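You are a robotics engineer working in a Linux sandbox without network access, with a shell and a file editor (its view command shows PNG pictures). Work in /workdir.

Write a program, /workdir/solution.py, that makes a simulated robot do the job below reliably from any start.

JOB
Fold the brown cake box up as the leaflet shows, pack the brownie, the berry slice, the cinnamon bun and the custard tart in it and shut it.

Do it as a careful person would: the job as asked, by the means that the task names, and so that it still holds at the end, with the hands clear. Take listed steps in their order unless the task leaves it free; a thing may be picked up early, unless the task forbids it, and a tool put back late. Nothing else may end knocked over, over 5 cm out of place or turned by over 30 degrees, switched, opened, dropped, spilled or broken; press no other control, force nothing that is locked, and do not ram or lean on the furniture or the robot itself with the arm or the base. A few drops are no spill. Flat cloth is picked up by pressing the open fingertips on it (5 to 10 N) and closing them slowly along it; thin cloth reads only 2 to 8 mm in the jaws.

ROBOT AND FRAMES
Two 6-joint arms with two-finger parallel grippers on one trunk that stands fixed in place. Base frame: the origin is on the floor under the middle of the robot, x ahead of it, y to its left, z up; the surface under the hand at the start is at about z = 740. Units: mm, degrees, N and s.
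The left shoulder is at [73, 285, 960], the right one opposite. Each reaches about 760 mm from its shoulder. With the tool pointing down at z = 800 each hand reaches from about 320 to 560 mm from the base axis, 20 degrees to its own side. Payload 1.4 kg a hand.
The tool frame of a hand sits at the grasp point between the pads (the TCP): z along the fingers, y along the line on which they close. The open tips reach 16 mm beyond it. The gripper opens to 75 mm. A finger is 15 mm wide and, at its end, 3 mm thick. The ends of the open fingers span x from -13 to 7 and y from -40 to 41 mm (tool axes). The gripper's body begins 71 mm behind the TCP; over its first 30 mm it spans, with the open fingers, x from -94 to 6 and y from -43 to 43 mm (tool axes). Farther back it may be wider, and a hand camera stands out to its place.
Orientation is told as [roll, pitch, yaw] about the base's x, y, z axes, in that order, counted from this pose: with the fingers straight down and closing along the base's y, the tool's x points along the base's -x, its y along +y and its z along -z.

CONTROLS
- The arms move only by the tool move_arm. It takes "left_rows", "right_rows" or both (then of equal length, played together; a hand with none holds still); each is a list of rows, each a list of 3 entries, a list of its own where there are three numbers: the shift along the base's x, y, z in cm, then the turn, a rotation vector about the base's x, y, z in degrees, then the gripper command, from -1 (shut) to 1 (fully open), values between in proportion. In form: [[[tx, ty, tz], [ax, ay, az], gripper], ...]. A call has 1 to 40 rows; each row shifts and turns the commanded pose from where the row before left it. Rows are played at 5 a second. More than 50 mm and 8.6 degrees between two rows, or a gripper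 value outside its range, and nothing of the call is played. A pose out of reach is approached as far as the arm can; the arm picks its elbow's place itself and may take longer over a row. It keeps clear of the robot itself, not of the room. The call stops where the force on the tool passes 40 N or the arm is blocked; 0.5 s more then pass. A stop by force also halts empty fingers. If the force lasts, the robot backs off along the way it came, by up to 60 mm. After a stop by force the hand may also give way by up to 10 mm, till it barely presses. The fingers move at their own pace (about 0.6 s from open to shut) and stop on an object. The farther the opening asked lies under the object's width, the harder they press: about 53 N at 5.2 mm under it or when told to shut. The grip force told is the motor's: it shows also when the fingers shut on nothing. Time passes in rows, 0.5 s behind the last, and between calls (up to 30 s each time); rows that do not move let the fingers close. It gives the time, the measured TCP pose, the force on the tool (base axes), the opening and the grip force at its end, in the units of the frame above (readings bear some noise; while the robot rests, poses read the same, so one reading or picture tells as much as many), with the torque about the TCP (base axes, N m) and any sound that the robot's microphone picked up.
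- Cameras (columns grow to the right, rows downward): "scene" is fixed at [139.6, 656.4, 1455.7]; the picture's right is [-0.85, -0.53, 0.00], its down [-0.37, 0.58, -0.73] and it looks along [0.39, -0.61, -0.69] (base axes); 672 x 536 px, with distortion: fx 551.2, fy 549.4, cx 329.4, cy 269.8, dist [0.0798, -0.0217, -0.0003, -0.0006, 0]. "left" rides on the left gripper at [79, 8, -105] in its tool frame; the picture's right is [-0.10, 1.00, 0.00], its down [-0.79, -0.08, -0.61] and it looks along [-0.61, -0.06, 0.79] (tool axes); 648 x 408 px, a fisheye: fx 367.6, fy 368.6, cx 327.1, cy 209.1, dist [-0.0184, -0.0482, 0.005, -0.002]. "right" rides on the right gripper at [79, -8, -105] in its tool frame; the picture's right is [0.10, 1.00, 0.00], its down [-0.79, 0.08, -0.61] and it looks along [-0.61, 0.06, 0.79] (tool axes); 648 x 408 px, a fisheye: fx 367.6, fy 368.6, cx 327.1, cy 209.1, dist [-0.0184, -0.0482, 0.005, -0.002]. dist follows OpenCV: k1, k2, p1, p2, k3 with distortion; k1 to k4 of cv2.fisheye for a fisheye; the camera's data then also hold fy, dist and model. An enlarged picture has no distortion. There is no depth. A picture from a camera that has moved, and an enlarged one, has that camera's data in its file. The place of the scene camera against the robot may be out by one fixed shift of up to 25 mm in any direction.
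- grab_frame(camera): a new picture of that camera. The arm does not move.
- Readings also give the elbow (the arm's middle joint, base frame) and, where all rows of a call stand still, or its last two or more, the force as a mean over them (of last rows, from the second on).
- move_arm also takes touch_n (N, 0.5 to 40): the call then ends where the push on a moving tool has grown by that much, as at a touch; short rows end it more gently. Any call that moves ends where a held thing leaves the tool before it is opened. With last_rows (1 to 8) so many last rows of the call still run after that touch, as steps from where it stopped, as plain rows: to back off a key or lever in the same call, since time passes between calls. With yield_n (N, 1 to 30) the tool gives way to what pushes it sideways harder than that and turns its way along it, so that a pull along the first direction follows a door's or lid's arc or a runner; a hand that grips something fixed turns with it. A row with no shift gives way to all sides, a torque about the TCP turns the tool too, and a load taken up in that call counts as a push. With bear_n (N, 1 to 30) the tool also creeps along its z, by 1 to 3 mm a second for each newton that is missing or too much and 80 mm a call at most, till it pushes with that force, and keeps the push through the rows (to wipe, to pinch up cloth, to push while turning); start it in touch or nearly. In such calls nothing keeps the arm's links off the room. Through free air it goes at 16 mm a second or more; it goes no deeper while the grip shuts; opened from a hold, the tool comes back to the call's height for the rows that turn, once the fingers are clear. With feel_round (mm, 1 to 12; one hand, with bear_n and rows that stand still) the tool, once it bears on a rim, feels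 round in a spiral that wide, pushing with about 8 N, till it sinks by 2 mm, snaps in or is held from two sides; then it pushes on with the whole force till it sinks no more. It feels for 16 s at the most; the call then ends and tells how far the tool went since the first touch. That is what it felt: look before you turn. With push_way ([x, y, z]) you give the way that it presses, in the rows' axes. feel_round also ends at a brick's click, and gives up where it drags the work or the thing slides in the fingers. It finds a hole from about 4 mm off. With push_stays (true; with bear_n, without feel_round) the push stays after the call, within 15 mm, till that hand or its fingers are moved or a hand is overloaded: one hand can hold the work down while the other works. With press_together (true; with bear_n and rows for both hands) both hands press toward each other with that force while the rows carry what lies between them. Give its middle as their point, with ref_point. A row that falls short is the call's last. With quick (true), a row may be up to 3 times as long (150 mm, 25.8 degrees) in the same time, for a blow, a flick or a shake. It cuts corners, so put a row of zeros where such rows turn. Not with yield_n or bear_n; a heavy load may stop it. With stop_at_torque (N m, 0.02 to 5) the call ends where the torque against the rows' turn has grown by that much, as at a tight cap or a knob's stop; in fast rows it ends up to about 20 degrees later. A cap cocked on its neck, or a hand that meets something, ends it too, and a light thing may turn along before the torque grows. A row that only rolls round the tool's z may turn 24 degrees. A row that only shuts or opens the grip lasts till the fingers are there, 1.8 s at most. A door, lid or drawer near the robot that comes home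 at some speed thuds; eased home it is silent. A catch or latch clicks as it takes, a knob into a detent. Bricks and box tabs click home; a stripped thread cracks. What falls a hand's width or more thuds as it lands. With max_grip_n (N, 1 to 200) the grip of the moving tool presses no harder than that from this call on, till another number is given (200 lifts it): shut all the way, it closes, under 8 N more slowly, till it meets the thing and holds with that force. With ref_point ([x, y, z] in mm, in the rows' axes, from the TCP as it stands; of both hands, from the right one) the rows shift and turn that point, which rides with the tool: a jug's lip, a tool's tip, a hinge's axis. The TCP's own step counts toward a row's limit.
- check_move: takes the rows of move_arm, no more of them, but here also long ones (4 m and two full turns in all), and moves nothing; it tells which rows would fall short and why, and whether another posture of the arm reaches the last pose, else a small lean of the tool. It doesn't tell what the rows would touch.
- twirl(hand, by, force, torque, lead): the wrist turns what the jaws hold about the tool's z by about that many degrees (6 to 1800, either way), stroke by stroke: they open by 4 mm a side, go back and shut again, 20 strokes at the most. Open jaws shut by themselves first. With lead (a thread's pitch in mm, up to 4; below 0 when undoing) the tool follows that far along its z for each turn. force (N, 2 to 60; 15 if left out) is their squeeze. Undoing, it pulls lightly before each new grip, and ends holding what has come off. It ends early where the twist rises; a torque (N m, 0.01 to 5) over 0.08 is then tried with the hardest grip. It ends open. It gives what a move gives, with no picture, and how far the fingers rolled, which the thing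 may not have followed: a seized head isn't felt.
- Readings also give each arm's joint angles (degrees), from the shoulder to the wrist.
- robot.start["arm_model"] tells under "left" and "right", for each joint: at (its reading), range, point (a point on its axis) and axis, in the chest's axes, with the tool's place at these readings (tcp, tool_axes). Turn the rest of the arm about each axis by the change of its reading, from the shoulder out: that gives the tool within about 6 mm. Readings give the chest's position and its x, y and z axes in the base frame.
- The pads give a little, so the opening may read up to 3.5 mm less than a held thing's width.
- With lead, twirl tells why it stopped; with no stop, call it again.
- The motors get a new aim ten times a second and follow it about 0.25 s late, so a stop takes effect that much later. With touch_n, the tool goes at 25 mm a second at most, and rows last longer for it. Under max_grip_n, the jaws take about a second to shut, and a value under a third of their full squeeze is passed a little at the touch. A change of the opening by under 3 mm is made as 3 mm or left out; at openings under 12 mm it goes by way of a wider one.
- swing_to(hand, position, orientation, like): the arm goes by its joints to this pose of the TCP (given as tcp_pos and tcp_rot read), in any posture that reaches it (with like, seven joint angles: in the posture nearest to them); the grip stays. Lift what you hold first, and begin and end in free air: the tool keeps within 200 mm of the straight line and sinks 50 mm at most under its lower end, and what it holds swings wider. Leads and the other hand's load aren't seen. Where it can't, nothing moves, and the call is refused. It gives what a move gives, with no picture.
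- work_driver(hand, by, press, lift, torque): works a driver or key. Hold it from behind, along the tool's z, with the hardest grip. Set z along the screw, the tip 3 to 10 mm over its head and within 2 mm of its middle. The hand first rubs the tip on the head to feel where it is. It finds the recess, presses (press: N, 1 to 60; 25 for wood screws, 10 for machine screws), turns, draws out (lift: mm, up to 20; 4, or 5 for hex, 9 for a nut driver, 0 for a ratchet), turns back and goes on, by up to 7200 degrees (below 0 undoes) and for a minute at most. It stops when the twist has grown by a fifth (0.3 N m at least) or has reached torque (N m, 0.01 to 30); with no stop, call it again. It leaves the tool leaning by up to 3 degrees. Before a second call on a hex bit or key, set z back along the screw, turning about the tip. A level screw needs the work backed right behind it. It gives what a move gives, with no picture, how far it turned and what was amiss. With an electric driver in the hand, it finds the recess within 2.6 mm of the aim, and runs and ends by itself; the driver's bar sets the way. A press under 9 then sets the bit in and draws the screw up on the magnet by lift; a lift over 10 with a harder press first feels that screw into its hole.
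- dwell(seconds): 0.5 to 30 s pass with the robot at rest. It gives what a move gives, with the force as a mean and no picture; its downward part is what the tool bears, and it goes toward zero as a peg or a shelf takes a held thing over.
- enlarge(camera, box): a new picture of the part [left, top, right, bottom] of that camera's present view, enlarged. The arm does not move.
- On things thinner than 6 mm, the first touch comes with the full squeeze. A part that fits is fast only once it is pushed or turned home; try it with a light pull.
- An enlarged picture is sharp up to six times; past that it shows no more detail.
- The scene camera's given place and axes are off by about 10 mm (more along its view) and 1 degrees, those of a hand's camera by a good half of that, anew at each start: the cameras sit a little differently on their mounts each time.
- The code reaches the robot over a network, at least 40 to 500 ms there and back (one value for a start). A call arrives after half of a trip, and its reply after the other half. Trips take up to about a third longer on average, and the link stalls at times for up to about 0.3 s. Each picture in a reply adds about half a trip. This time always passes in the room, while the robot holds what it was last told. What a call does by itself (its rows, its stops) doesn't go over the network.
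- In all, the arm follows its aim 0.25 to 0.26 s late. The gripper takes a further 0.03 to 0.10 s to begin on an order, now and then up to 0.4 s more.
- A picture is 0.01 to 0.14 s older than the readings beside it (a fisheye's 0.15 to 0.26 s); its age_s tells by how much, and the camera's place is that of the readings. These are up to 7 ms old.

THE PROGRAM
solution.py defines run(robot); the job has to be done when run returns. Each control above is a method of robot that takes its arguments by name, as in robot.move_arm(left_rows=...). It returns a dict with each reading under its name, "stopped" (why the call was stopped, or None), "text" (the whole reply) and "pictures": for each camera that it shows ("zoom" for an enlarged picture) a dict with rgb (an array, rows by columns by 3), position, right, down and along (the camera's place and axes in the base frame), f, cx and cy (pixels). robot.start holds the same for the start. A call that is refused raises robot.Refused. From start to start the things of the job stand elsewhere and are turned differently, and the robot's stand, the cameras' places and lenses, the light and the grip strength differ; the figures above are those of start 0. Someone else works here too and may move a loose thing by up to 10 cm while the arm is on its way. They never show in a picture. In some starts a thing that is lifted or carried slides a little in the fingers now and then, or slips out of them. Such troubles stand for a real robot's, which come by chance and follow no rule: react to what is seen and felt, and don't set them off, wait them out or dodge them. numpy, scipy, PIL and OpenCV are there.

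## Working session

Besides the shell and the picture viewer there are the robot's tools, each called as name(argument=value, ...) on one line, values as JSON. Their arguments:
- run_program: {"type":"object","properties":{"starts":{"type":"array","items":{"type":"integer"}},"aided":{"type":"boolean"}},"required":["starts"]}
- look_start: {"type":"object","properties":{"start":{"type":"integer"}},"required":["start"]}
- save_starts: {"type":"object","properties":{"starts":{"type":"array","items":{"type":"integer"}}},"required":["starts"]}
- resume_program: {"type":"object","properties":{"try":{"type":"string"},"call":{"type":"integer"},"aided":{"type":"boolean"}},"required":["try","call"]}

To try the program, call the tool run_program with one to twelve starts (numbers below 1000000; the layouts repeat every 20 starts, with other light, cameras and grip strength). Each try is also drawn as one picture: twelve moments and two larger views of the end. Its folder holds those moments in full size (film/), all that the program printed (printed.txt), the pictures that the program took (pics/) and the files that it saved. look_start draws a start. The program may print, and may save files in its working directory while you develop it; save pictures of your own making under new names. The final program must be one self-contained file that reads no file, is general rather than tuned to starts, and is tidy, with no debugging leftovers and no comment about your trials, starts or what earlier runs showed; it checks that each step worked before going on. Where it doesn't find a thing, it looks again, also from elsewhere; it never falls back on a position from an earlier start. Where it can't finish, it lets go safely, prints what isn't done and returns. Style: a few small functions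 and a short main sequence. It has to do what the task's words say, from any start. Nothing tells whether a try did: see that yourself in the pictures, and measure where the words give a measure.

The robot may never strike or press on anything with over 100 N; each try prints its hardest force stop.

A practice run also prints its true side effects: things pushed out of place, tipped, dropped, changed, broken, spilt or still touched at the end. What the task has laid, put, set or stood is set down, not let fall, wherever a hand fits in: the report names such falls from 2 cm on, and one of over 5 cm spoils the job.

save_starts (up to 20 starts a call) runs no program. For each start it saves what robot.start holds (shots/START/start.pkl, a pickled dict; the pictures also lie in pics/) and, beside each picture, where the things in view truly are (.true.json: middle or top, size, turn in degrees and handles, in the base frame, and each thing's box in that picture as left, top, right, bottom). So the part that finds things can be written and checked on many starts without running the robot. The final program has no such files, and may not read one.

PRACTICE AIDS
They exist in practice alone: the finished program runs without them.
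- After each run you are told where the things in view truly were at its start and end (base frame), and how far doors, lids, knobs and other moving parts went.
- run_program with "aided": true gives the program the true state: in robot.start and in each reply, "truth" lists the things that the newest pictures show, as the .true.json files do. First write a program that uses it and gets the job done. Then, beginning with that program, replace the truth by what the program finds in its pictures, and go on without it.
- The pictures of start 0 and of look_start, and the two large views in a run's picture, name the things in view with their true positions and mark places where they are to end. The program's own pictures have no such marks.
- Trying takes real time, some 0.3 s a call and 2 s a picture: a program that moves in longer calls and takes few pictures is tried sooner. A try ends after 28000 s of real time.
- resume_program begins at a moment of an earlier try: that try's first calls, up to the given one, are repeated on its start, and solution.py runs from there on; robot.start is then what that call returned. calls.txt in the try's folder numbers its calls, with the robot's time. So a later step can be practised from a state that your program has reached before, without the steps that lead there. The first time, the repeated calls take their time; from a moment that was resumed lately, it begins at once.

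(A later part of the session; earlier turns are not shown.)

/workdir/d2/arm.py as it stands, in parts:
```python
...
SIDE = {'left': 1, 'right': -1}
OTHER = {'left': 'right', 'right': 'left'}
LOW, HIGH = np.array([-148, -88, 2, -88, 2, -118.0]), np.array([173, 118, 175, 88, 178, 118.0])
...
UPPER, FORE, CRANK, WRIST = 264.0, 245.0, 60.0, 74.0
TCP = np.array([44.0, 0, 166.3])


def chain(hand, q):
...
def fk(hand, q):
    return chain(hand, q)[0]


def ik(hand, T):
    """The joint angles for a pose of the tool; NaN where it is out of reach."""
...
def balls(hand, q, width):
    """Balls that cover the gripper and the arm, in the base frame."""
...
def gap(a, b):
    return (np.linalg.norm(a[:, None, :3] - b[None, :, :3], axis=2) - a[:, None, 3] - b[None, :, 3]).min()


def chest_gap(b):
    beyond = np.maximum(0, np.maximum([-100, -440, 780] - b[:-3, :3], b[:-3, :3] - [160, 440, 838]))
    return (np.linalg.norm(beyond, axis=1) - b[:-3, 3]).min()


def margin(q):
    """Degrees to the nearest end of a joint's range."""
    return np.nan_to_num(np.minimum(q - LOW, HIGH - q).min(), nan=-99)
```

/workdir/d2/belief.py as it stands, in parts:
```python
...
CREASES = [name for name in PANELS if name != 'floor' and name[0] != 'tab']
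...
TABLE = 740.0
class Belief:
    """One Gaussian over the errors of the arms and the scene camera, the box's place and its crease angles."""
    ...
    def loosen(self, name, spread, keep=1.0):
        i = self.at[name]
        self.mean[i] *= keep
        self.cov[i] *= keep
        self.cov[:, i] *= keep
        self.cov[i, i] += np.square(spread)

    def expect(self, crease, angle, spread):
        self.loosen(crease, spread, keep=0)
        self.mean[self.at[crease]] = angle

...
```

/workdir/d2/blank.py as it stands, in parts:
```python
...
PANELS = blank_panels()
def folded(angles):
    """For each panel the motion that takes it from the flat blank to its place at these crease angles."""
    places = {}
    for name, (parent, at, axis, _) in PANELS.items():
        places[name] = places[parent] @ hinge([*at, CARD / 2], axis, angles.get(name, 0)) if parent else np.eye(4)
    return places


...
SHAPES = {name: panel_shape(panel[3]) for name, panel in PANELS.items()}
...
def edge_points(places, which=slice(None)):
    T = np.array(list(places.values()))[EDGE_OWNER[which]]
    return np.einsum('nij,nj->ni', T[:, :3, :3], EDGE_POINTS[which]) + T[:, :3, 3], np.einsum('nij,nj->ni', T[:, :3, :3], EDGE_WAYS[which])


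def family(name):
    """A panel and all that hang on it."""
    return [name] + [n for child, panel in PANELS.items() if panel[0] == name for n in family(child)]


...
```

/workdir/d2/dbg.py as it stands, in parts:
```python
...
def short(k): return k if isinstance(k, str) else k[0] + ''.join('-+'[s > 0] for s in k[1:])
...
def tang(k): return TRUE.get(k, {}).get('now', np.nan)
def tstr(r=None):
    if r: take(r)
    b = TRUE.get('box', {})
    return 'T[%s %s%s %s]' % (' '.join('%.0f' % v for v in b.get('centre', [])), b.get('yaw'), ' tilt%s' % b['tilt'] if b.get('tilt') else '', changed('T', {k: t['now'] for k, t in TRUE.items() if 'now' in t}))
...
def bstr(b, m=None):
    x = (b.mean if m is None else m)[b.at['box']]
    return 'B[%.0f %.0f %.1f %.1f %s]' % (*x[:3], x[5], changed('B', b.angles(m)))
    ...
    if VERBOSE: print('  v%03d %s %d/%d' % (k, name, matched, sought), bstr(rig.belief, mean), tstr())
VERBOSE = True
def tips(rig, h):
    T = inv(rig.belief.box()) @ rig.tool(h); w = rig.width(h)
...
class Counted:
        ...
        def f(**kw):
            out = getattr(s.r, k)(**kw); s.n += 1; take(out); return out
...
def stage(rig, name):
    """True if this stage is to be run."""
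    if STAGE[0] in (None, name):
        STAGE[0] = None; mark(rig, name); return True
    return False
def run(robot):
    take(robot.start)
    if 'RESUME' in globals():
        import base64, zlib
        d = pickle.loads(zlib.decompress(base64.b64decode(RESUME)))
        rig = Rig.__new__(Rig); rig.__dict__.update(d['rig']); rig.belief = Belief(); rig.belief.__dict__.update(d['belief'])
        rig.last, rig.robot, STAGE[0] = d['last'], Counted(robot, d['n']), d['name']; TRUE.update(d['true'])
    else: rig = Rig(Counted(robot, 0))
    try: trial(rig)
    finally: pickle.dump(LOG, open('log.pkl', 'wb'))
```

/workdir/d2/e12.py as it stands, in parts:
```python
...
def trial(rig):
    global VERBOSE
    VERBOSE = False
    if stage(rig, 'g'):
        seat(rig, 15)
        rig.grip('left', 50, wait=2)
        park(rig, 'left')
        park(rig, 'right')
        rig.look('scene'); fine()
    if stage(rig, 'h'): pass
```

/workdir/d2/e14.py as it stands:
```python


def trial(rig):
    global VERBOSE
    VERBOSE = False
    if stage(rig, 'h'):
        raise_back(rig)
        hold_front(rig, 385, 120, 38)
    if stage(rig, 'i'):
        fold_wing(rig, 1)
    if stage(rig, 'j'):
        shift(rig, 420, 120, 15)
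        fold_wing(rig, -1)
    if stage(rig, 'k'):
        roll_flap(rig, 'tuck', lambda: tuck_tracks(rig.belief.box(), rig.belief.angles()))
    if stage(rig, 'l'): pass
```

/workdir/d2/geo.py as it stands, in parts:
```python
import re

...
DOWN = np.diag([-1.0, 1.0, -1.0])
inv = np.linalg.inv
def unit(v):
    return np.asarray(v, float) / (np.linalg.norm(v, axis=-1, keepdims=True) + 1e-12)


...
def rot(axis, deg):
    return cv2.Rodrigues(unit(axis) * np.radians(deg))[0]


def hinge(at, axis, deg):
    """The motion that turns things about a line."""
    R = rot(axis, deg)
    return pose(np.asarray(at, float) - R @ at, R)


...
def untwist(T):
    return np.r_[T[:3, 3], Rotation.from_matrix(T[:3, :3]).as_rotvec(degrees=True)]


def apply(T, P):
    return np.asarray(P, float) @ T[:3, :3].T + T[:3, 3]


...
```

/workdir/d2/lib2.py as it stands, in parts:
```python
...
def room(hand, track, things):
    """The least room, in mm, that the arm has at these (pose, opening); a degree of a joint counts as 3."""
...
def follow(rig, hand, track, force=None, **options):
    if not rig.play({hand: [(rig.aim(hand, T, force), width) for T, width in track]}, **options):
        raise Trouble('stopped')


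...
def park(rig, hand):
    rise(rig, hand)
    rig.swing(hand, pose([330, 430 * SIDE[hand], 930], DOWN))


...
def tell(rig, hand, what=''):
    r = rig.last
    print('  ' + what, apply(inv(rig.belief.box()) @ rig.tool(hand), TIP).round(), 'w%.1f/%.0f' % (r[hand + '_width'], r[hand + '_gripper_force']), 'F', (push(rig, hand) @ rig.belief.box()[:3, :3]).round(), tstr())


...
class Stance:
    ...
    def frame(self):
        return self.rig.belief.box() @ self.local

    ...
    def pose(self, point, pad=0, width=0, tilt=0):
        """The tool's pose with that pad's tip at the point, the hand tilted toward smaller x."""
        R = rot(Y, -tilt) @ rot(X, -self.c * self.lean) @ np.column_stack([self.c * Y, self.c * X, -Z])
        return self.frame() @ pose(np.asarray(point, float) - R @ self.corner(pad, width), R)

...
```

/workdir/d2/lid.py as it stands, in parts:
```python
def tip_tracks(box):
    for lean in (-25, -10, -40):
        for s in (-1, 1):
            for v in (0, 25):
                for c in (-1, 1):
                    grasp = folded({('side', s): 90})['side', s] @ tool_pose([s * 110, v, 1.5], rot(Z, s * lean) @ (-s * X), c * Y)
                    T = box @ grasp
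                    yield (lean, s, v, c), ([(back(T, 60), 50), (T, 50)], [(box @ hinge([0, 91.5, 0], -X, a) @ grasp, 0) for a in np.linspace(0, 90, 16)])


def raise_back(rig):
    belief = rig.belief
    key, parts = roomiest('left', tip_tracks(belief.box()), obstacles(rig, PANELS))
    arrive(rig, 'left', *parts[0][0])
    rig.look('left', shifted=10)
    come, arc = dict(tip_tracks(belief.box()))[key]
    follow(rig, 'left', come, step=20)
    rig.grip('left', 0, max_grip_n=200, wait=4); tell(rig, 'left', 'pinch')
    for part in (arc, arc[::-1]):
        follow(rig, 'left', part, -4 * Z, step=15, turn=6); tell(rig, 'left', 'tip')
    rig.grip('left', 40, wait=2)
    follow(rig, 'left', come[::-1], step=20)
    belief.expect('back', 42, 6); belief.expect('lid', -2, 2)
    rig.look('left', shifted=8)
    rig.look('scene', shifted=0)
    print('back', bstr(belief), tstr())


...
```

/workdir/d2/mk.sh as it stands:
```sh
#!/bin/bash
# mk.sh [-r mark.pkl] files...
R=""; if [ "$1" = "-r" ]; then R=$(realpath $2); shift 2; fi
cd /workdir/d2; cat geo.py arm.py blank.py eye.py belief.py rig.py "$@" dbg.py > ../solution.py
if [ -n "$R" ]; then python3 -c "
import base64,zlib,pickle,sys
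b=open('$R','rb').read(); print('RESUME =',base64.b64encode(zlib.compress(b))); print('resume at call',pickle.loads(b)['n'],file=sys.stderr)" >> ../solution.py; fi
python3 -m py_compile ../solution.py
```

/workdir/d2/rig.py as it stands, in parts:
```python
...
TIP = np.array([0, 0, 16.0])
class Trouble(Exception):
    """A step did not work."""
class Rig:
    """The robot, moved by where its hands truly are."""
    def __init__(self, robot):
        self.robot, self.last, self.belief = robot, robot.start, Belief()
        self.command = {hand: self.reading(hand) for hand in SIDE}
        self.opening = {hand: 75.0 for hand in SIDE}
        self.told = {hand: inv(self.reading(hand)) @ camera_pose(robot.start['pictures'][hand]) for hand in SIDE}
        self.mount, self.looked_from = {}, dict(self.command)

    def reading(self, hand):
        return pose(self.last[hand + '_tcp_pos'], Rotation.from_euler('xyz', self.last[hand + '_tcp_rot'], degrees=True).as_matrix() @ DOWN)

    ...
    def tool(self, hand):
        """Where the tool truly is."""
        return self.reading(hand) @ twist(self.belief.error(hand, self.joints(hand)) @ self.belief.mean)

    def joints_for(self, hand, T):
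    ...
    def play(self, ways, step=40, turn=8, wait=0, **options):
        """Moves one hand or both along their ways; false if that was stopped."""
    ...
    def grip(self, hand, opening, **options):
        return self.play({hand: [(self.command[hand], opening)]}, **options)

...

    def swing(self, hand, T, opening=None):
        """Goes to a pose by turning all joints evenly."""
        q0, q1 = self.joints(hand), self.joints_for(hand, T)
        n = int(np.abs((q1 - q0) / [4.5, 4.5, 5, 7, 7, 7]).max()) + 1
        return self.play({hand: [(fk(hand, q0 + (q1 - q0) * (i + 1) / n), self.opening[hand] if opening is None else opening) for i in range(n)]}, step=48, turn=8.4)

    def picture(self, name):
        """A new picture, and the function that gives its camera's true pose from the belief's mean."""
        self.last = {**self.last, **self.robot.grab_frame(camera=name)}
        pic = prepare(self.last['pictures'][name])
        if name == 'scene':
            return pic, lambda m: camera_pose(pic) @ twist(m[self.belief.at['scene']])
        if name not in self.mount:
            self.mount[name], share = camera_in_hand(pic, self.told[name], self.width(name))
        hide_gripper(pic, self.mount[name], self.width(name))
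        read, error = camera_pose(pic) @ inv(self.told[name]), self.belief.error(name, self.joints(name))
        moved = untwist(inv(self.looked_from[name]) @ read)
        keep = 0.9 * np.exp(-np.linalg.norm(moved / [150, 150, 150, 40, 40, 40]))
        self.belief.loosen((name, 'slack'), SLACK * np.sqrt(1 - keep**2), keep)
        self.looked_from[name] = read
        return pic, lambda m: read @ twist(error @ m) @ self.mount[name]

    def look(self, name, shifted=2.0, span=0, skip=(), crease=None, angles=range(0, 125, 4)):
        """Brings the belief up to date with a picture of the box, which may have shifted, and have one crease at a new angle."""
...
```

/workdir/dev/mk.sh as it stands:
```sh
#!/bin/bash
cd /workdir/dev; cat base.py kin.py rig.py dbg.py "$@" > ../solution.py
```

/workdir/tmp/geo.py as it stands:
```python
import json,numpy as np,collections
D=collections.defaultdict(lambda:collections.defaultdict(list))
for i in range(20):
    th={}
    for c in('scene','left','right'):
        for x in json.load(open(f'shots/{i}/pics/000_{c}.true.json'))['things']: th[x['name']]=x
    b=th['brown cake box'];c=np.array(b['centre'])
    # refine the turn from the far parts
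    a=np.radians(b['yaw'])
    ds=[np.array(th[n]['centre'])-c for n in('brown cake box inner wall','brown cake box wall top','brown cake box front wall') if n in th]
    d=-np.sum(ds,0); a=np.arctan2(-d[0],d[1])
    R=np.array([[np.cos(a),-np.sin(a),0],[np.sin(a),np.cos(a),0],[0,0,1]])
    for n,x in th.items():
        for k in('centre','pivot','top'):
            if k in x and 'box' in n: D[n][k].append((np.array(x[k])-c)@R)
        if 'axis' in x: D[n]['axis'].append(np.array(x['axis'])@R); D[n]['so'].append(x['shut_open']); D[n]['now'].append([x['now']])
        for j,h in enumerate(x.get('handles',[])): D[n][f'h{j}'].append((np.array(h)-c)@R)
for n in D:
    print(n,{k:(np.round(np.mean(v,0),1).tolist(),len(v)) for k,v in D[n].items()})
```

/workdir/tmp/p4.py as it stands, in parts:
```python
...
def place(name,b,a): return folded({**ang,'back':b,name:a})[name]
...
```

resume_program(try="runs/055_start30", call=330, aided=true)

```text
start 30: the program crashed; ended at 583 s after 18 calls; force stops 0; side effects: none; picture: runs/057_start30/film.png
truly, at the start (base frame, mm): brown cake box middle [368.0, 164.0, 741.0], turned 2.0 degrees; brownie middle [612.0, -214.0, 759.0], turned -116.0 degrees; brown cake box inside top [368.0, 166.0, 743.0], turned 2.0 degrees; berry slice middle [570.0, -293.0, 759.0], turned -122.0 degrees; cinnamon bun middle [529.0, -170.0, 761.0], turned -99.0 degrees; custard tart middle [488.0, -248.0, 759.0], turned -119.0 degrees; brown cake box front wall middle [372.0, 47.0, 741.0], turned to -0.0 degrees (shut 90.0, open 0.0); brown cake box left front ear middle [260.0, 43.0, 741.0], turned to -0.0 degrees (shut 90.0, open 0.0); brown cake box wall top middle [373.0, 18.0, 741.0], turned to -0.0 degrees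 (shut 90.0, open 0.0); brown cake box left side middle [256.0, 160.0, 741.0], turned to 0.0 degrees (shut 90.0, open 0.0); brown cake box inner wall middle [374.0, -10.0, 741.0], turned to -0.0 degrees (shut 90.0, open 0.0); brown cake box right front ear middle [484.0, 51.0, 741.0], turned to -0.0 degrees (shut 90.0, open 0.0); brown cake box right side middle [480.0, 168.0, 741.0], turned to 0.0 degrees (shut 90.0, open 0.0); brown cake box back wall middle [364.0, 282.0, 741.0], turned to -0.0 degrees (shut 90.0, open 0.0); brown cake box left back ear middle [252.0, 277.0, 741.0], turned to 0.0 degrees (shut 90.0, open 0.0); brown cake box right back ear middle [476.0, 285.0, 741.0], turned to 0.0 degrees (shut 90.0, open 0.0)
truly, at the end (base frame, mm): brown cake box middle [349.0, 135.0, 741.0], turned 6.0 degrees; brownie middle [612.0, -214.0, 759.0], turned -116.0 degrees; brown cake box inside top [349.0, 137.0, 743.0], turned 6.0 degrees; berry slice middle [570.0, -293.0, 759.0], turned -122.0 degrees; cinnamon bun middle [529.0, -170.0, 761.0], turned -99.0 degrees; custard tart middle [488.0, -248.0, 759.0], turned -119.0 degrees; brown cake box right side middle [436.0, 144.0, 767.0], turned to 89.4 degrees (shut 90.0, open 0.0); brown cake box right front ear middle [415.0, 53.0, 767.0], turned to 89.6 degrees (shut 90.0, open 0.0); brown cake box wall top middle [358.0, 47.0, 793.0], turned to 83.2 degrees (shut 90.0, open 0.0); brown cake box inner wall middle [358.0, 51.0, 768.0], turned to 95.9 degrees (shut 90.0, open 0.0); brown cake box front wall middle [359.0, 44.0, 767.0], turned to 89.5 degrees (shut 90.0, open 0.0); brown cake box right back ear middle [399.0, 235.0, 767.0], turned to 76.9 degrees (shut 90.0, open 0.0); brown cake box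 back wall middle [338.0, 252.0, 742.0], turned to 1.1 degrees (shut 90.0, open 0.0); brown cake box left side middle [264.0, 127.0, 767.0], turned to 90.6 degrees (shut 90.0, open 0.0); brown cake box left back ear middle [283.0, 220.0, 767.0], turned to 83.9 degrees (shut 90.0, open 0.0); brown cake box right lid wing middle [428.0, 377.0, 742.0], turned to 0.5 degrees (shut 90.0, open 0.0)
truly, parts that move: brown cake box front wall turns from 90 (shut) to 0 (open) degrees: -0 at the start, -0 to 90.5 on the way, 89.5 at the end; brown cake box left front ear turns from 90 (shut) to 0 (open) degrees: -0 at the start, -0 to 89.6 on the way, 89.6 at the end; brown cake box wall top turns from 90 (shut) to 0 (open) degrees: -0 at the start, -0 to 83.2 on the way, 83.2 at the end; brown cake box left side turns from 90 (shut) to 0 (open) degrees: 0 at the start, 0 to 91.4 on the way, 90.6 at the end; brown cake box inner wall turns from 90 (shut) to 0 (open) degrees: -0 at the start, -0 to 96 on the way, 95.9 at the end; brown cake box right front ear turns from 90 (shut) to 0 (open) degrees: -0 at the start, -0 to 90.8 on the way, 89.6 at the end; brown cake box right side turns from 90 (shut) to 0 (open) degrees: 0 at the start, 0 to 89.8 on the way, 89.4 at the end; brown cake box back wall turns from 90 (shut) to 0 (open) degrees: -0 at the start, -0.3 to 17.5 on the way, 1.1 at the end
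== mark h call 330 551s T[351 120 742 6.0 ear++=75 ear-+=84 side+=89 side-=91 rim=83 inner=96 front=90 ear--=90 ear+-=90]
  plan left room 13 (-25, 1, 25, 1)
  ! 554 ['left hand out of reach: row 14 (row 14: joint 4 at its end (1 is at the shoulder); short by 11.0 mm and 2.0 degrees)']
  pinch [82. 26. 32.] w2.1/55 F [  3.  -0. -13.] T[344 130 744 5.0 tilt2 ]
  tip [ 82. 117.  66.] w2.3/55 F [ 1.  3. -6.] T[338 218 787 7.0 tilt25 back=18]
  tip [86. 29. 31.] w2.1/55 F [  1.  -3. -13.] T[350 136 744 6.0 tilt1 ear++=77 back=0]
back B[337 130 738.5 5.4 front=89 rim=90 inner=90 back=42 side-=91 ear--=90 ear-+=85 side+=88 ear+-=90 ear++=78] T[349 135 741 6.0 ]
  plan right room 55 (15, 0, -1)
  ! 574 ['right hand out of reach: row 12 (row 12: the arm would meet the other arm; short by 11.0 mm and 0.0 degrees)']
  ! 575 ['right hand out of reach: row 1 (row 1: the arm would meet the other arm; short by 20.0 mm and 0.0 degrees)']
  ! 576 ['right hand out of reach: row 1 (row 1: the arm would meet the other arm; short by 18.0 mm and 1.0 degrees)']
  ! 580 ['right hand out of reach: row 6 (row 6: the arm would meet the other arm; short by 4.0 mm and 2.0 degrees)']
Traceback (most recent call last):
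  File "solution.py", line 1259, in run
    try: trial(rig)
         ~~~~~^^^^^
  File "solution.py", line 1179, in trial
    hold_front(rig, 385, 120, 38)
    ~~~~~~~~~~^^^^^^^^^^^^^^^^^^^
  File "solution.py", line 1093, in hold_front
    press(rig, 'right', way[-1][0], 18); tell(rig, 'right', 'hold')
    ~~~~~^^^^^^^^^^^^^^^^^^^^^^^^^^^^^^
  File "solution.py", line 1001, in press
    rig.go(hand, pose(Z * (rig.tool(hand) - T)[2, 3]) @ T, force=-min(force, pressed + 10) * Z, step=8)
    ~~~~~~^^^^^^^^^^^^^^^^^^^^^^^^^^^^^^^^^^^^^^^^^^^^^^^^^^^^^^^^^^^^^^^^^^^^^^^^^^^^^^^^^^^^^^^^^^^^^
  File "solution.py", line 565, in go
    return self.play({hand: [(self.aim(hand, T, force, at), self.opening[hand] if opening is None else opening)]}, **options)
                              ~~~~~~~~^^^^^^^^^^^^^^^^^^^^
  File "solution.py", line 529, in aim
    q = self.joints_for(hand, T)
  File "solution.py", line 521, in joints_for
    raise Trouble(f'the {hand} hand cannot reach {T[:3, 3].round()}')
<run_path>.Trouble: the right hand cannot reach [436.  48. 990.]
```

```bash
cd /workdir/d2; python3 - <<'E'
s=open('lid.py').read()
s=s.replace("for v in (0, 25):","for v in (45,):").replace("for lean in (-25, -10, -40):","for lean in (-40, -25, -10):").replace("[s * 110, v, 1.5]","[s * 105, v, 1.5]")
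s=s.replace('''    for part in (arc, arc[::-1]):
        follow(rig, 'left', part, -4 * Z, step=15, turn=6); tell(rig, 'left', 'tip')
''','''    grasp = inv(belief.box()) @ rig.tool('left')
    arc = [(pose(min(3, a / 5) * Z) @ belief.box() @ hinge([0, 91.5, 0], -X, a) @ grasp, 0) for a in np.linspace(0, 90, 16)]
    for part in (arc[:8], arc[8:], arc[::-1]):
        follow(rig, 'left', part, step=15, turn=6); tell(rig, 'left', 'tip')
''')
s=s.replace("    rig.look('scene', shifted=0)\n    print('back'","    park(rig, 'left')\n    rig.look('scene', shifted=0)\n    print('back'")
open('lid.py','w').write(s)
E
cd ..; cat > tmp/p3.py <<'E'
import os
os.environ['MODS']='geo arm blank eye belief rig lib2 lib3 front lid'
exec(open('/workdir/d2/off.py').read())
none=np.array([[0,0,0,0.]])
for pl in ((351,120,6),(351,160,6),(380,160,15),(351,80,6)):
    box=pose([pl[0],pl[1],740],rot(Z,pl[2]))
    print(pl,[(key,round(room('left',[k for p in parts for k in p[::2]+p[-1:]],none))) for key,parts in tip_tracks(box)])
E
python3 tmp/p3.py
```

```text
(351, 120, 6) [((-40, -1, 45, -1), -135), ((-40, -1, 45, 1), 26), ((-40, 1, 45, -1), -117), ((-40, 1, 45, 1), -198), ((-25, -1, 45, -1), -125), ((-25, -1, 45, 1), -103), ((-25, 1, 45, -1), -106), ((-25, 1, 45, 1), 15), ((-10, -1, 45, -1), -113), ((-10, -1, 45, 1), -121), ((-10, 1, 45, -1), -29), ((-10, 1, 45, 1), -102)]
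(351, 160, 6) [((-40, -1, 45, -1), -131), ((-40, -1, 45, 1), 13), ((-40, 1, 45, -1), -113), ((-40, 1, 45, 1), -102), ((-25, -1, 45, -1), -119), ((-25, -1, 45, 1), -107), ((-25, 1, 45, -1), -101), ((-25, 1, 45, 1), -101), ((-10, -1, 45, -1), -105), ((-10, -1, 45, 1), -108), ((-10, 1, 45, -1), -101), ((-10, 1, 45, 1), -116)]
(380, 160, 15) [((-40, -1, 45, -1), -135), ((-40, -1, 45, 1), 21), ((-40, 1, 45, -1), -118), ((-40, 1, 45, 1), -198), ((-25, -1, 45, -1), -125), ((-25, -1, 45, 1), 3), ((-25, 1, 45, -1), -107), ((-25, 1, 45, 1), 15), ((-10, -1, 45, -1), -114), ((-10, -1, 45, 1), -116), ((-10, 1, 45, -1), -29), ((-10, 1, 45, 1), -117)]
(351, 80, 6) [((-40, -1, 45, -1), -138), ((-40, -1, 45, 1), 2), ((-40, 1, 45, -1), -121), ((-40, 1, 45, 1), -198), ((-25, -1, 45, -1), -130), ((-25, -1, 45, 1), 15), ((-25, 1, 45, -1), -111), ((-25, 1, 45, 1), -100), ((-10, -1, 45, -1), -120), ((-10, -1, 45, 1), -119), ((-10, 1, 45, -1), -101), ((-10, 1, 45, 1), -100)]
```

```bash
cd /workdir; d2/mk.sh -r runs/055*/mark_h.pkl lib2.py lib3.py front.py lid.py e14.py
```

```text
resume at call 330
```

resume_program(try="runs/055_start30", call=330, aided=true)

```text
start 30: the program crashed; ended at 559 s after 4 calls; force stops 1, the hardest at 51 N; side effects: cake box roll is still touched; picture: runs/058_start30/film.png
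truly, at the start (base frame, mm): brown cake box middle [368.0, 164.0, 741.0], turned 2.0 degrees; brownie middle [612.0, -214.0, 759.0], turned -116.0 degrees; brown cake box inside top [368.0, 166.0, 743.0], turned 2.0 degrees; berry slice middle [570.0, -293.0, 759.0], turned -122.0 degrees; cinnamon bun middle [529.0, -170.0, 761.0], turned -99.0 degrees; custard tart middle [488.0, -248.0, 759.0], turned -119.0 degrees; brown cake box front wall middle [372.0, 47.0, 741.0], turned to -0.0 degrees (shut 90.0, open 0.0); brown cake box left front ear middle [260.0, 43.0, 741.0], turned to -0.0 degrees (shut 90.0, open 0.0); brown cake box wall top middle [373.0, 18.0, 741.0], turned to -0.0 degrees (shut 90.0, open 0.0); brown cake box left side middle [256.0, 160.0, 741.0], turned to 0.0 degrees (shut 90.0, open 0.0); brown cake box inner wall middle [374.0, -10.0, 741.0], turned to -0.0 degrees (shut 90.0, open 0.0); brown cake box right front ear middle [484.0, 51.0, 741.0], turned to -0.0 degrees (shut 90.0, open 0.0); brown cake box right side middle [480.0, 168.0, 741.0], turned to 0.0 degrees (shut 90.0, open 0.0); brown cake box back wall middle [364.0, 282.0, 741.0], turned to -0.0 degrees (shut 90.0, open 0.0); brown cake box left back ear middle [252.0, 277.0, 741.0], turned to 0.0 degrees (shut 90.0, open 0.0); brown cake box right back ear middle [476.0, 285.0, 741.0], turned to 0.0 degrees (shut 90.0, open 0.0)
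truly, at the end (base frame, mm): brown cake box middle [359.0, 154.0, 742.0], turned 5.0 degrees; brownie middle [612.0, -214.0, 759.0], turned -116.0 degrees; brown cake box inside top [359.0, 156.0, 743.0], turned 5.0 degrees; berry slice middle [570.0, -293.0, 759.0], turned -122.0 degrees; cinnamon bun middle [529.0, -170.0, 761.0], turned -99.0 degrees; custard tart middle [488.0, -248.0, 759.0], turned -119.0 degrees; brown cake box left side middle [273.0, 147.0, 767.0], turned to 91.4 degrees (shut 90.0, open 0.0); brown cake box left back ear middle [294.0, 240.0, 766.0], turned to 84.2 degrees (shut 90.0, open 0.0); brown cake box wall top middle [366.0, 66.0, 793.0], turned to 83.2 degrees (shut 90.0, open 0.0); brown cake box inner wall middle [366.0, 70.0, 768.0], turned to 96.0 degrees (shut 90.0, open 0.0); brown cake box front wall middle [366.0, 63.0, 767.0], turned to 89.6 degrees (shut 90.0, open 0.0); brown cake box back wall middle [349.0, 271.0, 742.0], turned to -0.0 degrees (shut 90.0, open 0.0); brown cake box right side middle [445.0, 161.0, 767.0], turned to 88.9 degrees (shut 90.0, open 0.0); brown cake box right back ear middle [410.0, 255.0, 768.0], turned to 74.7 degrees (shut 90.0, open 0.0); brown cake box left lid wing middle [238.0, 378.0, 742.0], turned to 0.4 degrees (shut 90.0, open 0.0); brown cake box lid middle [340.0, 383.0, 741.0], turned to 0.0 degrees (shut 90.0, open 0.0)
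truly, parts that move: brown cake box front wall turns from 90 (shut) to 0 (open) degrees: -0 at the start, -0 to 89.6 on the way, 89.6 at the end; brown cake box left front ear turns from 90 (shut) to 0 (open) degrees: -0 at the start, -0 to 89.6 on the way, 89.6 at the end; brown cake box wall top turns from 90 (shut) to 0 (open) degrees: -0 at the start, -0 to 83.2 on the way, 83.2 at the end; brown cake box left side turns from 90 (shut) to 0 (open) degrees: 0 at the start, 0 to 91.4 on the way, 91.4 at the end; brown cake box inner wall turns from 90 (shut) to 0 (open) degrees: -0 at the start, -0 to 96 on the way, 96 at the end; brown cake box right front ear turns from 90 (shut) to 0 (open) degrees: -0 at the start, -0 to 89.6 on the way, 89.6 at the end; brown cake box right side turns from 90 (shut) to 0 (open) degrees: 0 at the start, 0 to 88.9 on the way, 88.9 at the end; brown cake box back wall turns from 90 (shut) to 0 (open) degrees: -0 at the start, -0.2 to -0 on the way, -0 at the end
== mark h call 330 551s T[351 120 742 6.0 ear++=75 ear-+=84 side+=89 side-=91 rim=83 inner=96 front=90 ear--=90 ear+-=90]
  plan left room 25 (-40, -1, 45, 1)
  ! 559 ['stopped in row 6: the force at 51 N']
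Traceback (most recent call last):
  File "solution.py", line 1262, in run
    try: trial(rig)
         ~~~~~^^^^^
  File "solution.py", line 1181, in trial
    raise_back(rig)
    ~~~~~~~~~~^^^^^
  File "solution.py", line 1063, in raise_back
    follow(rig, 'left', come, step=20)
    ~~~~~~^^^^^^^^^^^^^^^^^^^^^^^^^^^^
  File "solution.py", line 691, in follow
    raise Trouble('stopped')
<run_path>.Trouble: stopped
```

```bash
cd /workdir
mkdir -p d3; cp d2/{geo,arm,blank,eye,belief,rig,dbg,off}.py d2/mk.sh d3/; cd d3; sed -i 's#/workdir/d2#/workdir/d3#' mk.sh off.py; sed -i 's/belief.py rig.py/belief.py rig.py core.py/' mk.sh
sed -i 's/-197\.1/-198.3/g; s/-199\.9/-201.3/g' blank.py
python3 - <<'E'
s=open('arm.py').read()
a=s.index('def chest_gap'); b=s.index('def margin')
s=s[:a]+'''def block(low, high, T=np.eye(4)):
    """A block as a solid: nine bounding planes."""
    return np.vstack([np.c_[np.eye(3), np.negative(high)], np.c_[-np.eye(3), low]])[np.arange(9) % 6] @ inv(T)


def clearance(b, solids):
    """The least distance between balls and solids."""
    return ((np.reshape(solids, (-1, 9, 4)) @ np.c_[b[:, :3], np.ones(len(b))].T).max(1) - b[:, 3]).min(initial=999)


'''+s[b:]
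s=s.replace("TCP = np.array([44.0, 0, 166.3])\n","TCP = np.array([44.0, 0, 166.3])\nCHEST = [-100, -440, 780], [160, 440, 838]\n")
open('arm.py','w').write(s)
s=open('rig.py').read()
s=s.replace("        self.mount, self.looked_from = {}, dict(self.command)\n","        self.mount, self.looked_from = {}, dict(self.command)\n        self.furniture, self.table_edge, self.busy = [], 0, set()\n")
a=s.index('    def swing'); b=s.index('    def picture')
s=s[:a]+'''    def push(self, hand):
        return -np.array(self.last[hand + '_ft_force'])

'''+s[b:]
open('rig.py','w').write(s)
s=open('dbg.py').read()
s=s.replace("rig = Rig.__new__(Rig); rig.__dict__.update(d['rig'])","rig = Rig.__new__(Rig); rig.furniture, rig.table_edge, rig.busy = [], 0, set(); rig.__dict__.update(d['rig'])")
s=s.replace("VERBOSE = True\n","""VERBOSE = False
def tell(rig, hand, what=''):
    r = rig.last
    print('  ' + what, apply(inv(rig.belief.box()) @ rig.tool(hand), TIP).round(), 'w%.1f/%.0f' % (r[hand + '_width'], r[hand + '_gripper_force']), 'F', (rig.push(hand) @ rig.belief.box()[:3, :3]).round(), tstr())
def fine(*names): print('     ', ' '.join('%s=%.1f' % (short(k), tang(k)) for k in names))
""")
s=s.replace("    finally: pickle.dump","    except Exception as e:\n        import traceback; print('CRASH', repr(e), [(f.name, f.lineno) for f in traceback.extract_tb(e.__traceback__)][2:], tstr())\n    finally: pickle.dump")
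open('dbg.py','w').write(s)
E
cat > core.py <<'E'


# ---------------------------------------------------------------- planning
# A track is a list of parts, a part a list of (pose, opening); the first part brings the hand to the card.
# A step offers its tracks as tracks(box, angles), each under a key.

PARK = {hand: ik(hand, pose([250, 560 * s, 960], rot(Z, 50 * s) @ DOWN)) for hand, s in SIDE.items()}


def tool_pose(tips, way, camera):
    """The tool with the middle of its fingertips at a point, pointing this way, its camera toward that side."""
    z = unit(way)
    x = unit(camera - np.dot(camera, z) * z)
    return pose(np.asarray(tips, float) - 16 * z, np.column_stack([x, np.cross(z, x), z]))


def back(T, by):
    return T @ pose(-by * Z)


def above(T, by):
    return pose(by * Z) @ T


def cards(box, angles, but=()):
    """The panels that stand off the table, as solids."""
    return [SHAPES[name][0] @ inv(box @ T) for name, T in folded(angles).items() if name not in but and apply(T, SHAPES[name][1])[:, 2].max() > 9]


def swept(hand, part):
    return np.vstack([balls(hand, ik(hand, T), width) for T, width in part])


def other_arm(rig, hand):
    """Balls on the other arm, where it holds something or else where it is parked."""
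    hand = OTHER[hand]
    return balls(hand, rig.joints(hand) if hand in rig.busy else PARK[hand], rig.width(hand))


def spare(rig, b, card, arm):
    """The room round an arm's balls, in mm; a mm from the card counts as 3."""
    body = b[b[:, 3] > 12]
    return min(clearance(b, [block(*CHEST), *rig.furniture]), 3 * clearance(b, card), gap(b, arm) - 35, (body[:, 2] - body[:, 3]).min() - TABLE + 10)


def room(rig, hand, part, card, arm):
    """The least room along a part of a track; a degree left to a joint counts as 3 mm."""
    part = part[:-1:max(1, len(part) // 4)] + part[-1:]
    joints = [ik(hand, T) for T, _ in part]
    least = min(min(3 * margin(q), 2 * (q[2] - 30)) for q in joints)
    return least - 99 if least < 0 else min(least, *(spare(rig, balls(hand, q, width), card, arm) for q, (_, width) in zip(joints, part)))


def roomiest(rig, hand, tracks, moving, box=None, angles=None, arm=None, enough=30):
    """(room, key, track) for the first track with enough room, or else for that with the most."""
    box, angles = rig.belief.box() if box is None else box, angles or rig.belief.angles()
    whole, still, arm = cards(box, angles), cards(box, angles, moving), other_arm(rig, hand) if arm is None else arm
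    best = (-np.inf, None, None)
    for key, track in tracks(box, angles):
        least = np.inf
        for i, part in enumerate(track):
            if least > best[0]:
                least = min(least, room(rig, hand, part, still if i else whole, arm))
        best = max(best, (least, key, track), key=lambda b: b[0])
        if least > enough:
            break
    return best


def standing_room(rig, box, angles):
    """The room that the box would have on the table at this place."""
    P = apply(box, edge_points(folded(angles), slice(None, None, 3))[0])
    walls = apply(box, [[-87, -45, 0], [-87, 45, 0], [0, 91, 0]])[:, 0].min() - rig.table_edge
    return min(clearance(np.c_[P, np.zeros(len(P))], [block(*CHEST), *rig.furniture]), walls + 25)


def best_place(rig, usual, work, angles=None, enough=25):
    """A place for the box near the usual (x, y, yaw), with room for it and, by work(box), for the hands."""
    offsets = np.stack(np.meshgrid(*[np.arange(-3, 4)] * 3), -1).reshape(-1, 3)
    best = (-np.inf, None)
    for offset in offsets[np.argsort((offsets**2).sum(1), kind='stable')]:
        x, y, yaw = usual + offset * [20, 25, 8]
        box = pose([x, y, rig.belief.box()[2, 3]], rot(Z, yaw))
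        least = standing_room(rig, box, angles or rig.belief.angles())
        if least > best[0]:
            best = max(best, (min(least, work(box)), box), key=lambda b: b[0])
        if best[0] > enough - 1.5 * (offset**2).sum():
            break
    print('  place room %.0f' % best[0], untwist(best[1])[[0, 1, 5]])  # DEBUG
    return best[1]


# ---------------------------------------------------------------- moving

def follow(rig, hand, part, force=None, **options):
    if not rig.play({hand: [(rig.aim(hand, T, force), width) for T, width in part]}, **options):
        raise Trouble(f'the {hand} hand ran into something')


def joint_path(corners):
    """Joint angles a row apart, from the first of these to the last."""
    return [q for a, b in zip(corners, corners[1:]) if np.abs(b - a).max() > 0.01
            for q in np.linspace(a, b, int(np.abs((b - a) / [4.5, 4.5, 5, 7, 7, 7]).max()) + 2)[1:]]


def travel(rig, hand, goal, width):
    """Swings the arm to these joint angles, raised as far as it takes to clear what is in the way."""
    start, card, arm = rig.joints(hand), cards(rig.belief.box(), rig.belief.angles()), balls(OTHER[hand], rig.joints(OTHER[hand]), 75)

    def raised(first, second, bend):
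        up = np.array([0, -1, bend, 1 - bend, 0, 0])
        return joint_path([start, *np.clip([start + first * up, goal + second * up], LOW + 3, HIGH - 3), goal])

    def cost(path):
        return sum(max(0, 70 - spare(rig, balls(hand, q, 75), card, arm))**2 for q in path) + 300 * len(path)

    if np.abs(goal - start).max() > 1:
        path = min((raised(a, b, bend) for a in (0, 12, 28) for b in (0, 12, 28) for bend in (0, 0.6)), key=cost)
        if not rig.play({hand: [(fk(hand, q), width) for q in path]}, step=48, turn=8.4, max_grip_n=200):
            raise Trouble(f'the {hand} arm ran into something')
        rig.command[hand] = rig.reading(hand)


def park(rig, hand):
    if hand not in rig.busy and np.abs(rig.joints(hand) - PARK[hand]).max() > 6:
        travel(rig, hand, PARK[hand], 75)


def approach(rig, hand, tracks, moving=(), arm=None, **look):
    """Chooses a track, goes to its start and looks there, anew if the box has been moved. Gives the key and the track."""
    park(rig, OTHER[hand])
    for _ in range(4):
        least, key, track = roomiest(rig, hand, tracks, moving, arm=arm)
        print('  plan', hand, getattr(tracks, 'func', tracks).__name__, 'room %.0f' % least, key)  # DEBUG
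        if least < -10:
            raise Trouble(f'the {hand} hand has no room to work')
        before = rig.belief.box()
        travel(rig, hand, rig.joints_for(hand, track[0][0][0]), track[0][0][1])
        rig.look(hand, **look)
        if np.linalg.norm(untwist(inv(before) @ rig.belief.box()) * [1, 1, 1, 0, 0, 2]) < 25:
            return key, dict(tracks(rig.belief.box(), rig.belief.angles()))[key]
    raise Trouble('the box does not stay in its place')


def press(rig, hand, T, force):
    """Builds up a downward push of that force, with the tool over the pose T."""
    for _ in range(8):
        pressed = -rig.push(hand)[2]
        if pressed > force - 4:
            break
        rig.go(hand, above(T, (rig.tool(hand) - T)[2, 3]), force=-min(force, pressed + 10) * Z, step=8)


def between(A, B, count):
    """Poses from A to B, both lying flat."""
    turn = untwist(B @ inv(A))[5]
    return [pose(A[:3, 3] + f * (B - A)[:3, 3], rot(Z, f * turn) @ A[:3, :3]) for f in np.linspace(0, 1, count)]


class Stance:
    """A hand's way of working at a crease. In the crease's frame x points outward, away from the floor of the box.
    The fingers close along x, the camera lies toward c * y, and the hand leans toward the camera.
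    Pad 1 is the outer one, pad -1 the inner one, 0 their middle."""

    def __init__(self, rig, hand, box, crease, offset, c, lean):
        _, at, axis, _ = PANELS[crease]
        self.rig, self.hand, self.c, self.lean = rig, hand, c, lean
        self.frame = box @ pose(np.array([*at, 0]) + offset * np.abs(axis), np.column_stack([np.cross(Z, axis), -axis, Z]))

    def corner(self, pad, width):
        return np.array([np.interp(self.lean, [-5, 5], [-5, 6.5]), self.c * pad * width / 2, 16])

    def pose(self, x, z, width=0, tilt=0, pad=-1):
        """The tool's pose with that pad's tip at (x, z), the hand tilted inward."""
        R = rot(Y, -tilt) @ rot(X, -self.c * self.lean) @ np.column_stack([self.c * Y, self.c * X, -Z])
        return self.frame @ pose([x, 0, z] - R @ self.corner(pad, width), R)

    def part(self, keys):
        return [(self.pose(*key), key[2]) for key in keys]

    def stop(self, x, z, width=0, tilt=0, pad=-1, force=(0, 0), opening=None):
        aim = self.rig.aim(self.hand, self.pose(x, z, width, tilt, pad), self.frame[:3, [0, 2]] @ force, self.corner(pad, width))
        return aim, width if opening is None else opening

    def go(self, *stops, **options):
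        return self.rig.play({self.hand: stops}, **options)

    def width(self):
        return self.rig.width(self.hand)

    def tip(self, pad=-1, more=0):
        return apply(inv(self.frame) @ self.rig.tool(self.hand), self.corner(pad, self.width() + more))[[0, 2]]

    def push(self):
        return self.rig.push(self.hand) @ self.frame[:3, [0, 2]]


def stances(rig, hand, crease, offsets, leans, parts):
    """The tracks that these parts, lists of (x, z, width, tilt), give in each stance."""
    def tracks(box, angles):
        for key in ((offset, c, lean) for lean in leans for offset in offsets for c in (-1, 1)):
            yield key, [Stance(rig, hand, box, crease, *key).part(keys) for keys in parts]
    return tracks
E
cat > lid.py <<'E'


def wall_grasps(angles, leans, spots):
    for lean in leans:
        for s in (s for s in (-1, 1) if angles['side', s] > 50):
            for v in spots:
                for c in (-1, 1):
                    yield (lean, s, v, c), folded({('side', s): 88})['side', s] @ tool_pose([s * 110, v, 1.5], rot(Z, s * lean) @ (-s * X), c * Y)


def tipped(box, grasp, crease, most):
    _, at, axis, _ = PANELS[crease]
    return [(above(box, min(3, a / 5)) @ hinge([*at, 0], -axis, a) @ grasp, 0) for a in np.linspace(0, most, 13)]


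def tip_tracks(crease, most, box, angles):
    t = np.sign(PANELS[crease][1][1])
    for key, grasp in wall_grasps(angles, -t * np.array([20, 30, 40, 10]), t * np.array([40, 0, -40])):
        yield key, ([(above(box @ grasp, 70), 56), (box @ grasp, 56)], tipped(box, grasp, crease, most))


def tip(rig, crease, most):
    key, (come, _) = approach(rig, 'left', partial(tip_tracks, crease, most), PANELS, shifted=10)
    follow(rig, 'left', come, step=20)
    rig.grip('left', 0, max_grip_n=200, wait=4); tell(rig, 'left', 'pinch')
    arc = tipped(rig.belief.box(), inv(rig.belief.box()) @ rig.tool('left'), crease, most)
    for part in (arc[:7], arc[7:], arc[::-1]):
        follow(rig, 'left', part, step=15, turn=6); tell(rig, 'left', 'tip')
    rig.grip('left', 40, wait=2)
    follow(rig, 'left', come[::-1], step=20)
    rig.belief.expect(crease, 0.6 * most - 10, 6)
    rig.look('left', shifted=8)
    print('tipped', bstr(rig.belief), tstr())


def front_tracks(goal, box, angles):
    for lean in (15, 30, 40):
        for u in (0, -30):
            for c in (-1, 1):
                grasp = tool_pose([u, -88, 22], rot(Y, -lean) @ -Z, c * X)
                yield (lean, u, c), ([(back(box @ grasp, 75), 45), (box @ grasp, 45)], [(B @ grasp, 0) for B in between(box, goal, 10)])


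def hold_front(rig, goal):
    belief = rig.belief
    if 'right' not in rig.busy:
        key, (come, _) = approach(rig, 'right', partial(front_tracks, goal), PANELS, shifted=3)
        follow(rig, 'right', come, step=20)
        rig.grip('right', 0, max_grip_n=200, wait=3)
        rig.busy.add('right')
    park(rig, 'left')
    way = [(B @ inv(belief.box()) @ rig.tool('right'), 0) for B in between(belief.box(), goal, 8)]
    follow(rig, 'right', way, -2 * Z, step=15, turn=3)
    press(rig, 'right', way[-1][0], 16); tell(rig, 'right', 'hold')
    belief.mean[belief.at['box']] = untwist(goal)
    rig.look('scene', shifted=8)


def wing_tracks(s, box, angles):
    name = ('wing', s)
    for raised in (0, 25):
        for lean in (0, 20, -15):
            for c in (-1, 1):
                grasp = tool_pose([s * 114, 279, 1.5], rot(Z, -s * lean) @ -Y, c * s * X)
                def at(a, f=1):
                    return box @ folded({**angles, 'back': angles['back'] + raised * f, name: a})[name] @ grasp
                yield (raised, lean, c), ([(back(at(15, 0), 75), 56), (at(15, 0), 56)], [(at(a, min(1, i / 6)), 0) for i, a in enumerate(np.linspace(15, 132, 13))],
                       [(at(a, f), 0) for a, f in zip(np.linspace(132, 72, 7), np.linspace(1, 0, 7))], [(at(72, 0), 30), (back(at(72, 0), 75), 30)])


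def fork_tracks(s, box, angles):
    lid = box @ folded(angles)['lid']
    for lean in (0, 25, -25):
        for c in (-1, 1):
            def at(d, z, l=279):
                return lid @ tool_pose([s * (82.3 + d), l, z], rot(Z, -s * lean) @ -Y, c * s * X)
            yield (lean, c), ([(at(55, 6, 345), 44), (at(55, 6), 44)], [(at(20, 6), 44), (at(0, 6), 44), (at(-15, 4), 36), (at(-25, 3), 26)], [(at(-25, 3), 50), (at(-25, 3, 345), 50)])


def tuck_tracks(box, angles):
    for low in (25, 43):
        for lean in (0, 20, -20):
            for c in (-1, 1):
                grasp = tool_pose([0, 329, 1.5], rot(Z, lean) @ -Y, c * X)
                def at(a, f):
                    return box @ folded({**angles, 'back': angles['back'] * (1 - f) + low * f, 'tuck': a})['tuck'] @ grasp
                yield (low, lean, c), ([(back(at(32, 0), 70), 75), (at(32, 0), 75)], [(at(a, f), 0) for a, f in zip(np.linspace(32, 125, 10), np.linspace(0, 1, 10))],
                       [(at(a, f), 0) for a, f in zip(np.linspace(125, 66, 7), np.linspace(1, 0, 7))], [(at(66, 0), 30), (back(at(66, 0), 70), 30)])


def reach_lid(rig, tracks):
    rig.belief.loosen('back', 2); rig.belief.loosen('lid', 1)
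    come, *rest = approach(rig, 'left', tracks, family('back'), shifted=3)[1]
    print('  look', bstr(rig.belief))
    follow(rig, 'left', come, step=20)
    return rest


def roll_flap(rig, name, tracks):
    turn, unturn, go = reach_lid(rig, tracks)
    rig.grip('left', 0, max_grip_n=200, wait=3); tell(rig, 'left', 'pinch')
    follow(rig, 'left', turn, step=12, turn=6); tell(rig, 'left', 'most')
    follow(rig, 'left', unturn, step=12, turn=8)
    rig.grip('left', go[0][1], wait=2)
    follow(rig, 'left', go, step=20); tell(rig, 'left', 'free')
    rig.belief.expect(name, 68, 6)


def fold_wing(rig, s, usual):
    name, belief = ('wing', s), rig.belief
    work = lambda box: min(roomiest(rig, 'left', partial(f, s), family('back'), box, arm=balls('right', PARK['right'], 0))[0] for f in (wing_tracks, fork_tracks))
    hold_front(rig, best_place(rig, usual, work))
    roll_flap(rig, name, partial(wing_tracks, s))
    sweep, go = reach_lid(rig, partial(fork_tracks, s))
    for k in sweep:
        follow(rig, 'left', [k], step=6); tell(rig, 'left', 'fork')
    rig.grip('left', 0, max_grip_n=30, wait=6); tell(rig, 'left', 'squeeze')
    rig.grip('left', 50, max_grip_n=200, wait=2)
    follow(rig, 'left', go, step=15); tell(rig, 'left', 'free')
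    belief.expect(name, 95, 6)
E
sed -i 's/^import re$/import re\nfrom functools import partial/' geo.py
cat > e1.py <<'E'


def trial(rig):
    if stage(rig, 'h'):
        tip(rig, 'back', 90)
    if stage(rig, 'i'):
        fold_wing(rig, 1, (385, 120, 38))
    if stage(rig, 'j'):
        fold_wing(rig, -1, (420, 120, 15))
    if stage(rig, 'k'):
        roll_flap(rig, 'tuck', tuck_tracks)
    if stage(rig, 'l'): pass
E
cat >> off.py <<'E'
class Fake:
    def __init__(s): s.furniture,s.table_edge,s.busy,s.belief=[],0,set(),Belief()
    def width(s,h): return 0
def B(x,y,yaw): return pose([x,y,740],rot(Z,yaw))
def angs(**k):
    a={n:0 for n in CREASES}
    for n in CREASES:
        for key,v in k.items():
            if key in (n, n[0]): a[n]=v
    return a
E
cd ..; cat > tmp/p3.py <<'E'
import os
os.environ['MODS']='geo arm blank eye belief rig core lid'
exec(open('/workdir/d3/off.py').read())
print(PARK)
rig=Fake(); a=angs(side=90,ear=88,front=90,rim=90,inner=90)
for pl in ((351,120,6),(351,160,6),(380,160,15),(351,80,6),(400,120,0),(400,120,20),(351,120,25),(400,60,10)):
    t=time.time(); r=roomiest(rig,'left',partial(tip_tracks,'back',90),PANELS,B(*pl),a); print(pl,round(r[0]),r[1],'%.2f'%(time.time()-t))
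a['back']=43
for pl in ((385,120,38),(420,120,15),(400,160,30),(420,160,20),(380,170,40)):
    print(pl,[(round(r[0]),r[1]) for r in [roomiest(rig,'left',f,family('back'),B(*pl),{**a,**k}) for f,k in ((partial(wing_tracks,1),{}),(partial(fork_tracks,1),{('wing',1):70}),(partial(wing_tracks,-1),{}),(partial(fork_tracks,-1),{('wing',-1):70}),(tuck_tracks,{('wing',1):95,('wing',-1):95}))]])
E
python3 tmp/p3.py
```

```text
{'left': array([-53.38,  20.81,  84.43,  74.77,  90.  ,  -3.38]), 'right': array([-53.38,  20.81,  84.43,  74.77,  90.  ,  -3.38])}
(351, 120, 6) -3 (np.float64(-30.0), 1, np.float64(40.0), 1) 0.05
(351, 160, 6) 3 (np.float64(-20.0), 1, np.float64(40.0), -1) 0.05
(380, 160, 15) -3 (np.float64(-30.0), -1, np.float64(40.0), 1) 0.05
(351, 80, 6) 27 (np.float64(-20.0), -1, np.float64(0.0), 1) 0.04
(400, 120, 0) 3 (np.float64(-20.0), 1, np.float64(40.0), -1) 0.05
(400, 120, 20) 28 (np.float64(-20.0), -1, np.float64(0.0), 1) 0.04
(351, 120, 25) 25 (np.float64(-10.0), 1, np.float64(0.0), 1) 0.05
(400, 60, 10) 28 (np.float64(-20.0), -1, np.float64(0.0), 1) 0.04
(385, 120, 38) [(25, (25, 0, -1)), (59, (0, -1)), (-50, (0, -15, 1)), (-57, (-25, 1)), (15, (25, 20, -1))]
(420, 120, 15) [(-128, (25, -15, -1)), (-60, (-25, -1)), (24, (0, 20, 1)), (34, (25, 1)), (22, (25, 20, -1))]
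(400, 160, 30) [(17, (25, 0, -1)), (17, (0, -1)), (9, (0, 20, 1)), (5, (25, 1)), (22, (25, 20, -1))]
(420, 160, 20) [(-134, (25, -15, -1)), (-60, (-25, -1)), (24, (0, 20, 1)), (27, (25, 1)), (22, (25, 20, -1))]
(380, 170, 40) [(25, (25, 0, -1)), (41, (0, -1)), (1, (0, 0, 1)), (-57, (-25, 1)), (22, (25, 20, -1))]
```

```bash
cd /workdir/d3; python3 - <<'E'
s=open('lid.py').read()
a=s.index('def wall_grasps'); b=s.index('def front_tracks')
s=s[:a]+s[b:]
open('lid.py','w').write(s)
open('carry.py','w').write('''

# ---------------------------------------------------------------- shifting the box

def tipped(box, grasp, crease, most):
    """The part in which a hand tips the box over a crease, that crease just off the table."""
    _, at, axis, _ = PANELS[crease]
    return [(above(box, min(3, a / 5)) @ hinge([*at, 0], -axis, a) @ grasp, 0) for a in np.linspace(0, most, 13 if most else 1)]


def carry_tracks(goal, crease, most, box, angles):
    t = np.sign(PANELS[crease][1][1]) if most else 0
    for lean in (-20 * t, -30 * t, -10 * t, 0) if most else (0, 20, -20):
        for s in (s for s in (-1, 1) if angles['side', s] > 50):
            for v in (35 * t, 0) if most else (25, -25):
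                for c in (-1, 1):
                    grasp = folded({('side', s): 88})['side', s] @ tool_pose([s * 110, v, 1.5], rot(Z, s * lean) @ (-s * X), c * Y)
                    way = [(B @ grasp, 0) for B in between(box, goal, 8)]
                    yield (lean, s, v, c), ([(above(box @ grasp, 70), 60), (box @ grasp, 60)], way, tipped(goal, grasp, crease, most), [(goal @ grasp, 40), (above(goal @ grasp, 70), 40)])


def carry(rig, goal, crease='back', most=0):
    """The left hand slides the box to a place by a side wall, and there tips it over a crease."""
    belief = rig.belief
    come, *_, go = approach(rig, 'left', partial(carry_tracks, goal, crease, most), PANELS, shifted=10)[1]
    follow(rig, 'left', come, step=20)
    rig.grip('left', 0, max_grip_n=200, wait=4); tell(rig, 'left', 'pinch')
    grasp = inv(belief.box()) @ rig.tool('left')
    follow(rig, 'left', [(B @ grasp, 0) for B in between(belief.box(), goal, 8)], -1.5 * Z, step=15, turn=3, wait=1)
    if most:
        arc = tipped(goal, grasp, crease, most)
        for part in (arc[:7], arc[7:], arc[::-1]):
            follow(rig, 'left', part, step=15, turn=6); tell(rig, 'left', 'tip')
        belief.expect(crease, 0.6 * most - 10, 6)
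    rig.grip('left', 40, wait=2)
    follow(rig, 'left', go, step=20)
    belief.mean[belief.at['box']] = untwist(goal)
    rig.look('left', shifted=8)
    print('carried', bstr(rig.belief), tstr())
''')
s=open('e1.py').read()
s=s.replace("tip(rig, 'back', 90)","carry(rig, best_place(rig, (380, 120, 22), lambda box: roomiest(rig, 'left', partial(carry_tracks, box, 'back', 90), PANELS)[0]), 'back', 90)")
open('e1.py','w').write(s)
E
cd ..; d3/mk.sh -r runs/055*/mark_h.pkl carry.py lid.py e1.py
```

```text
resume at call 330
```

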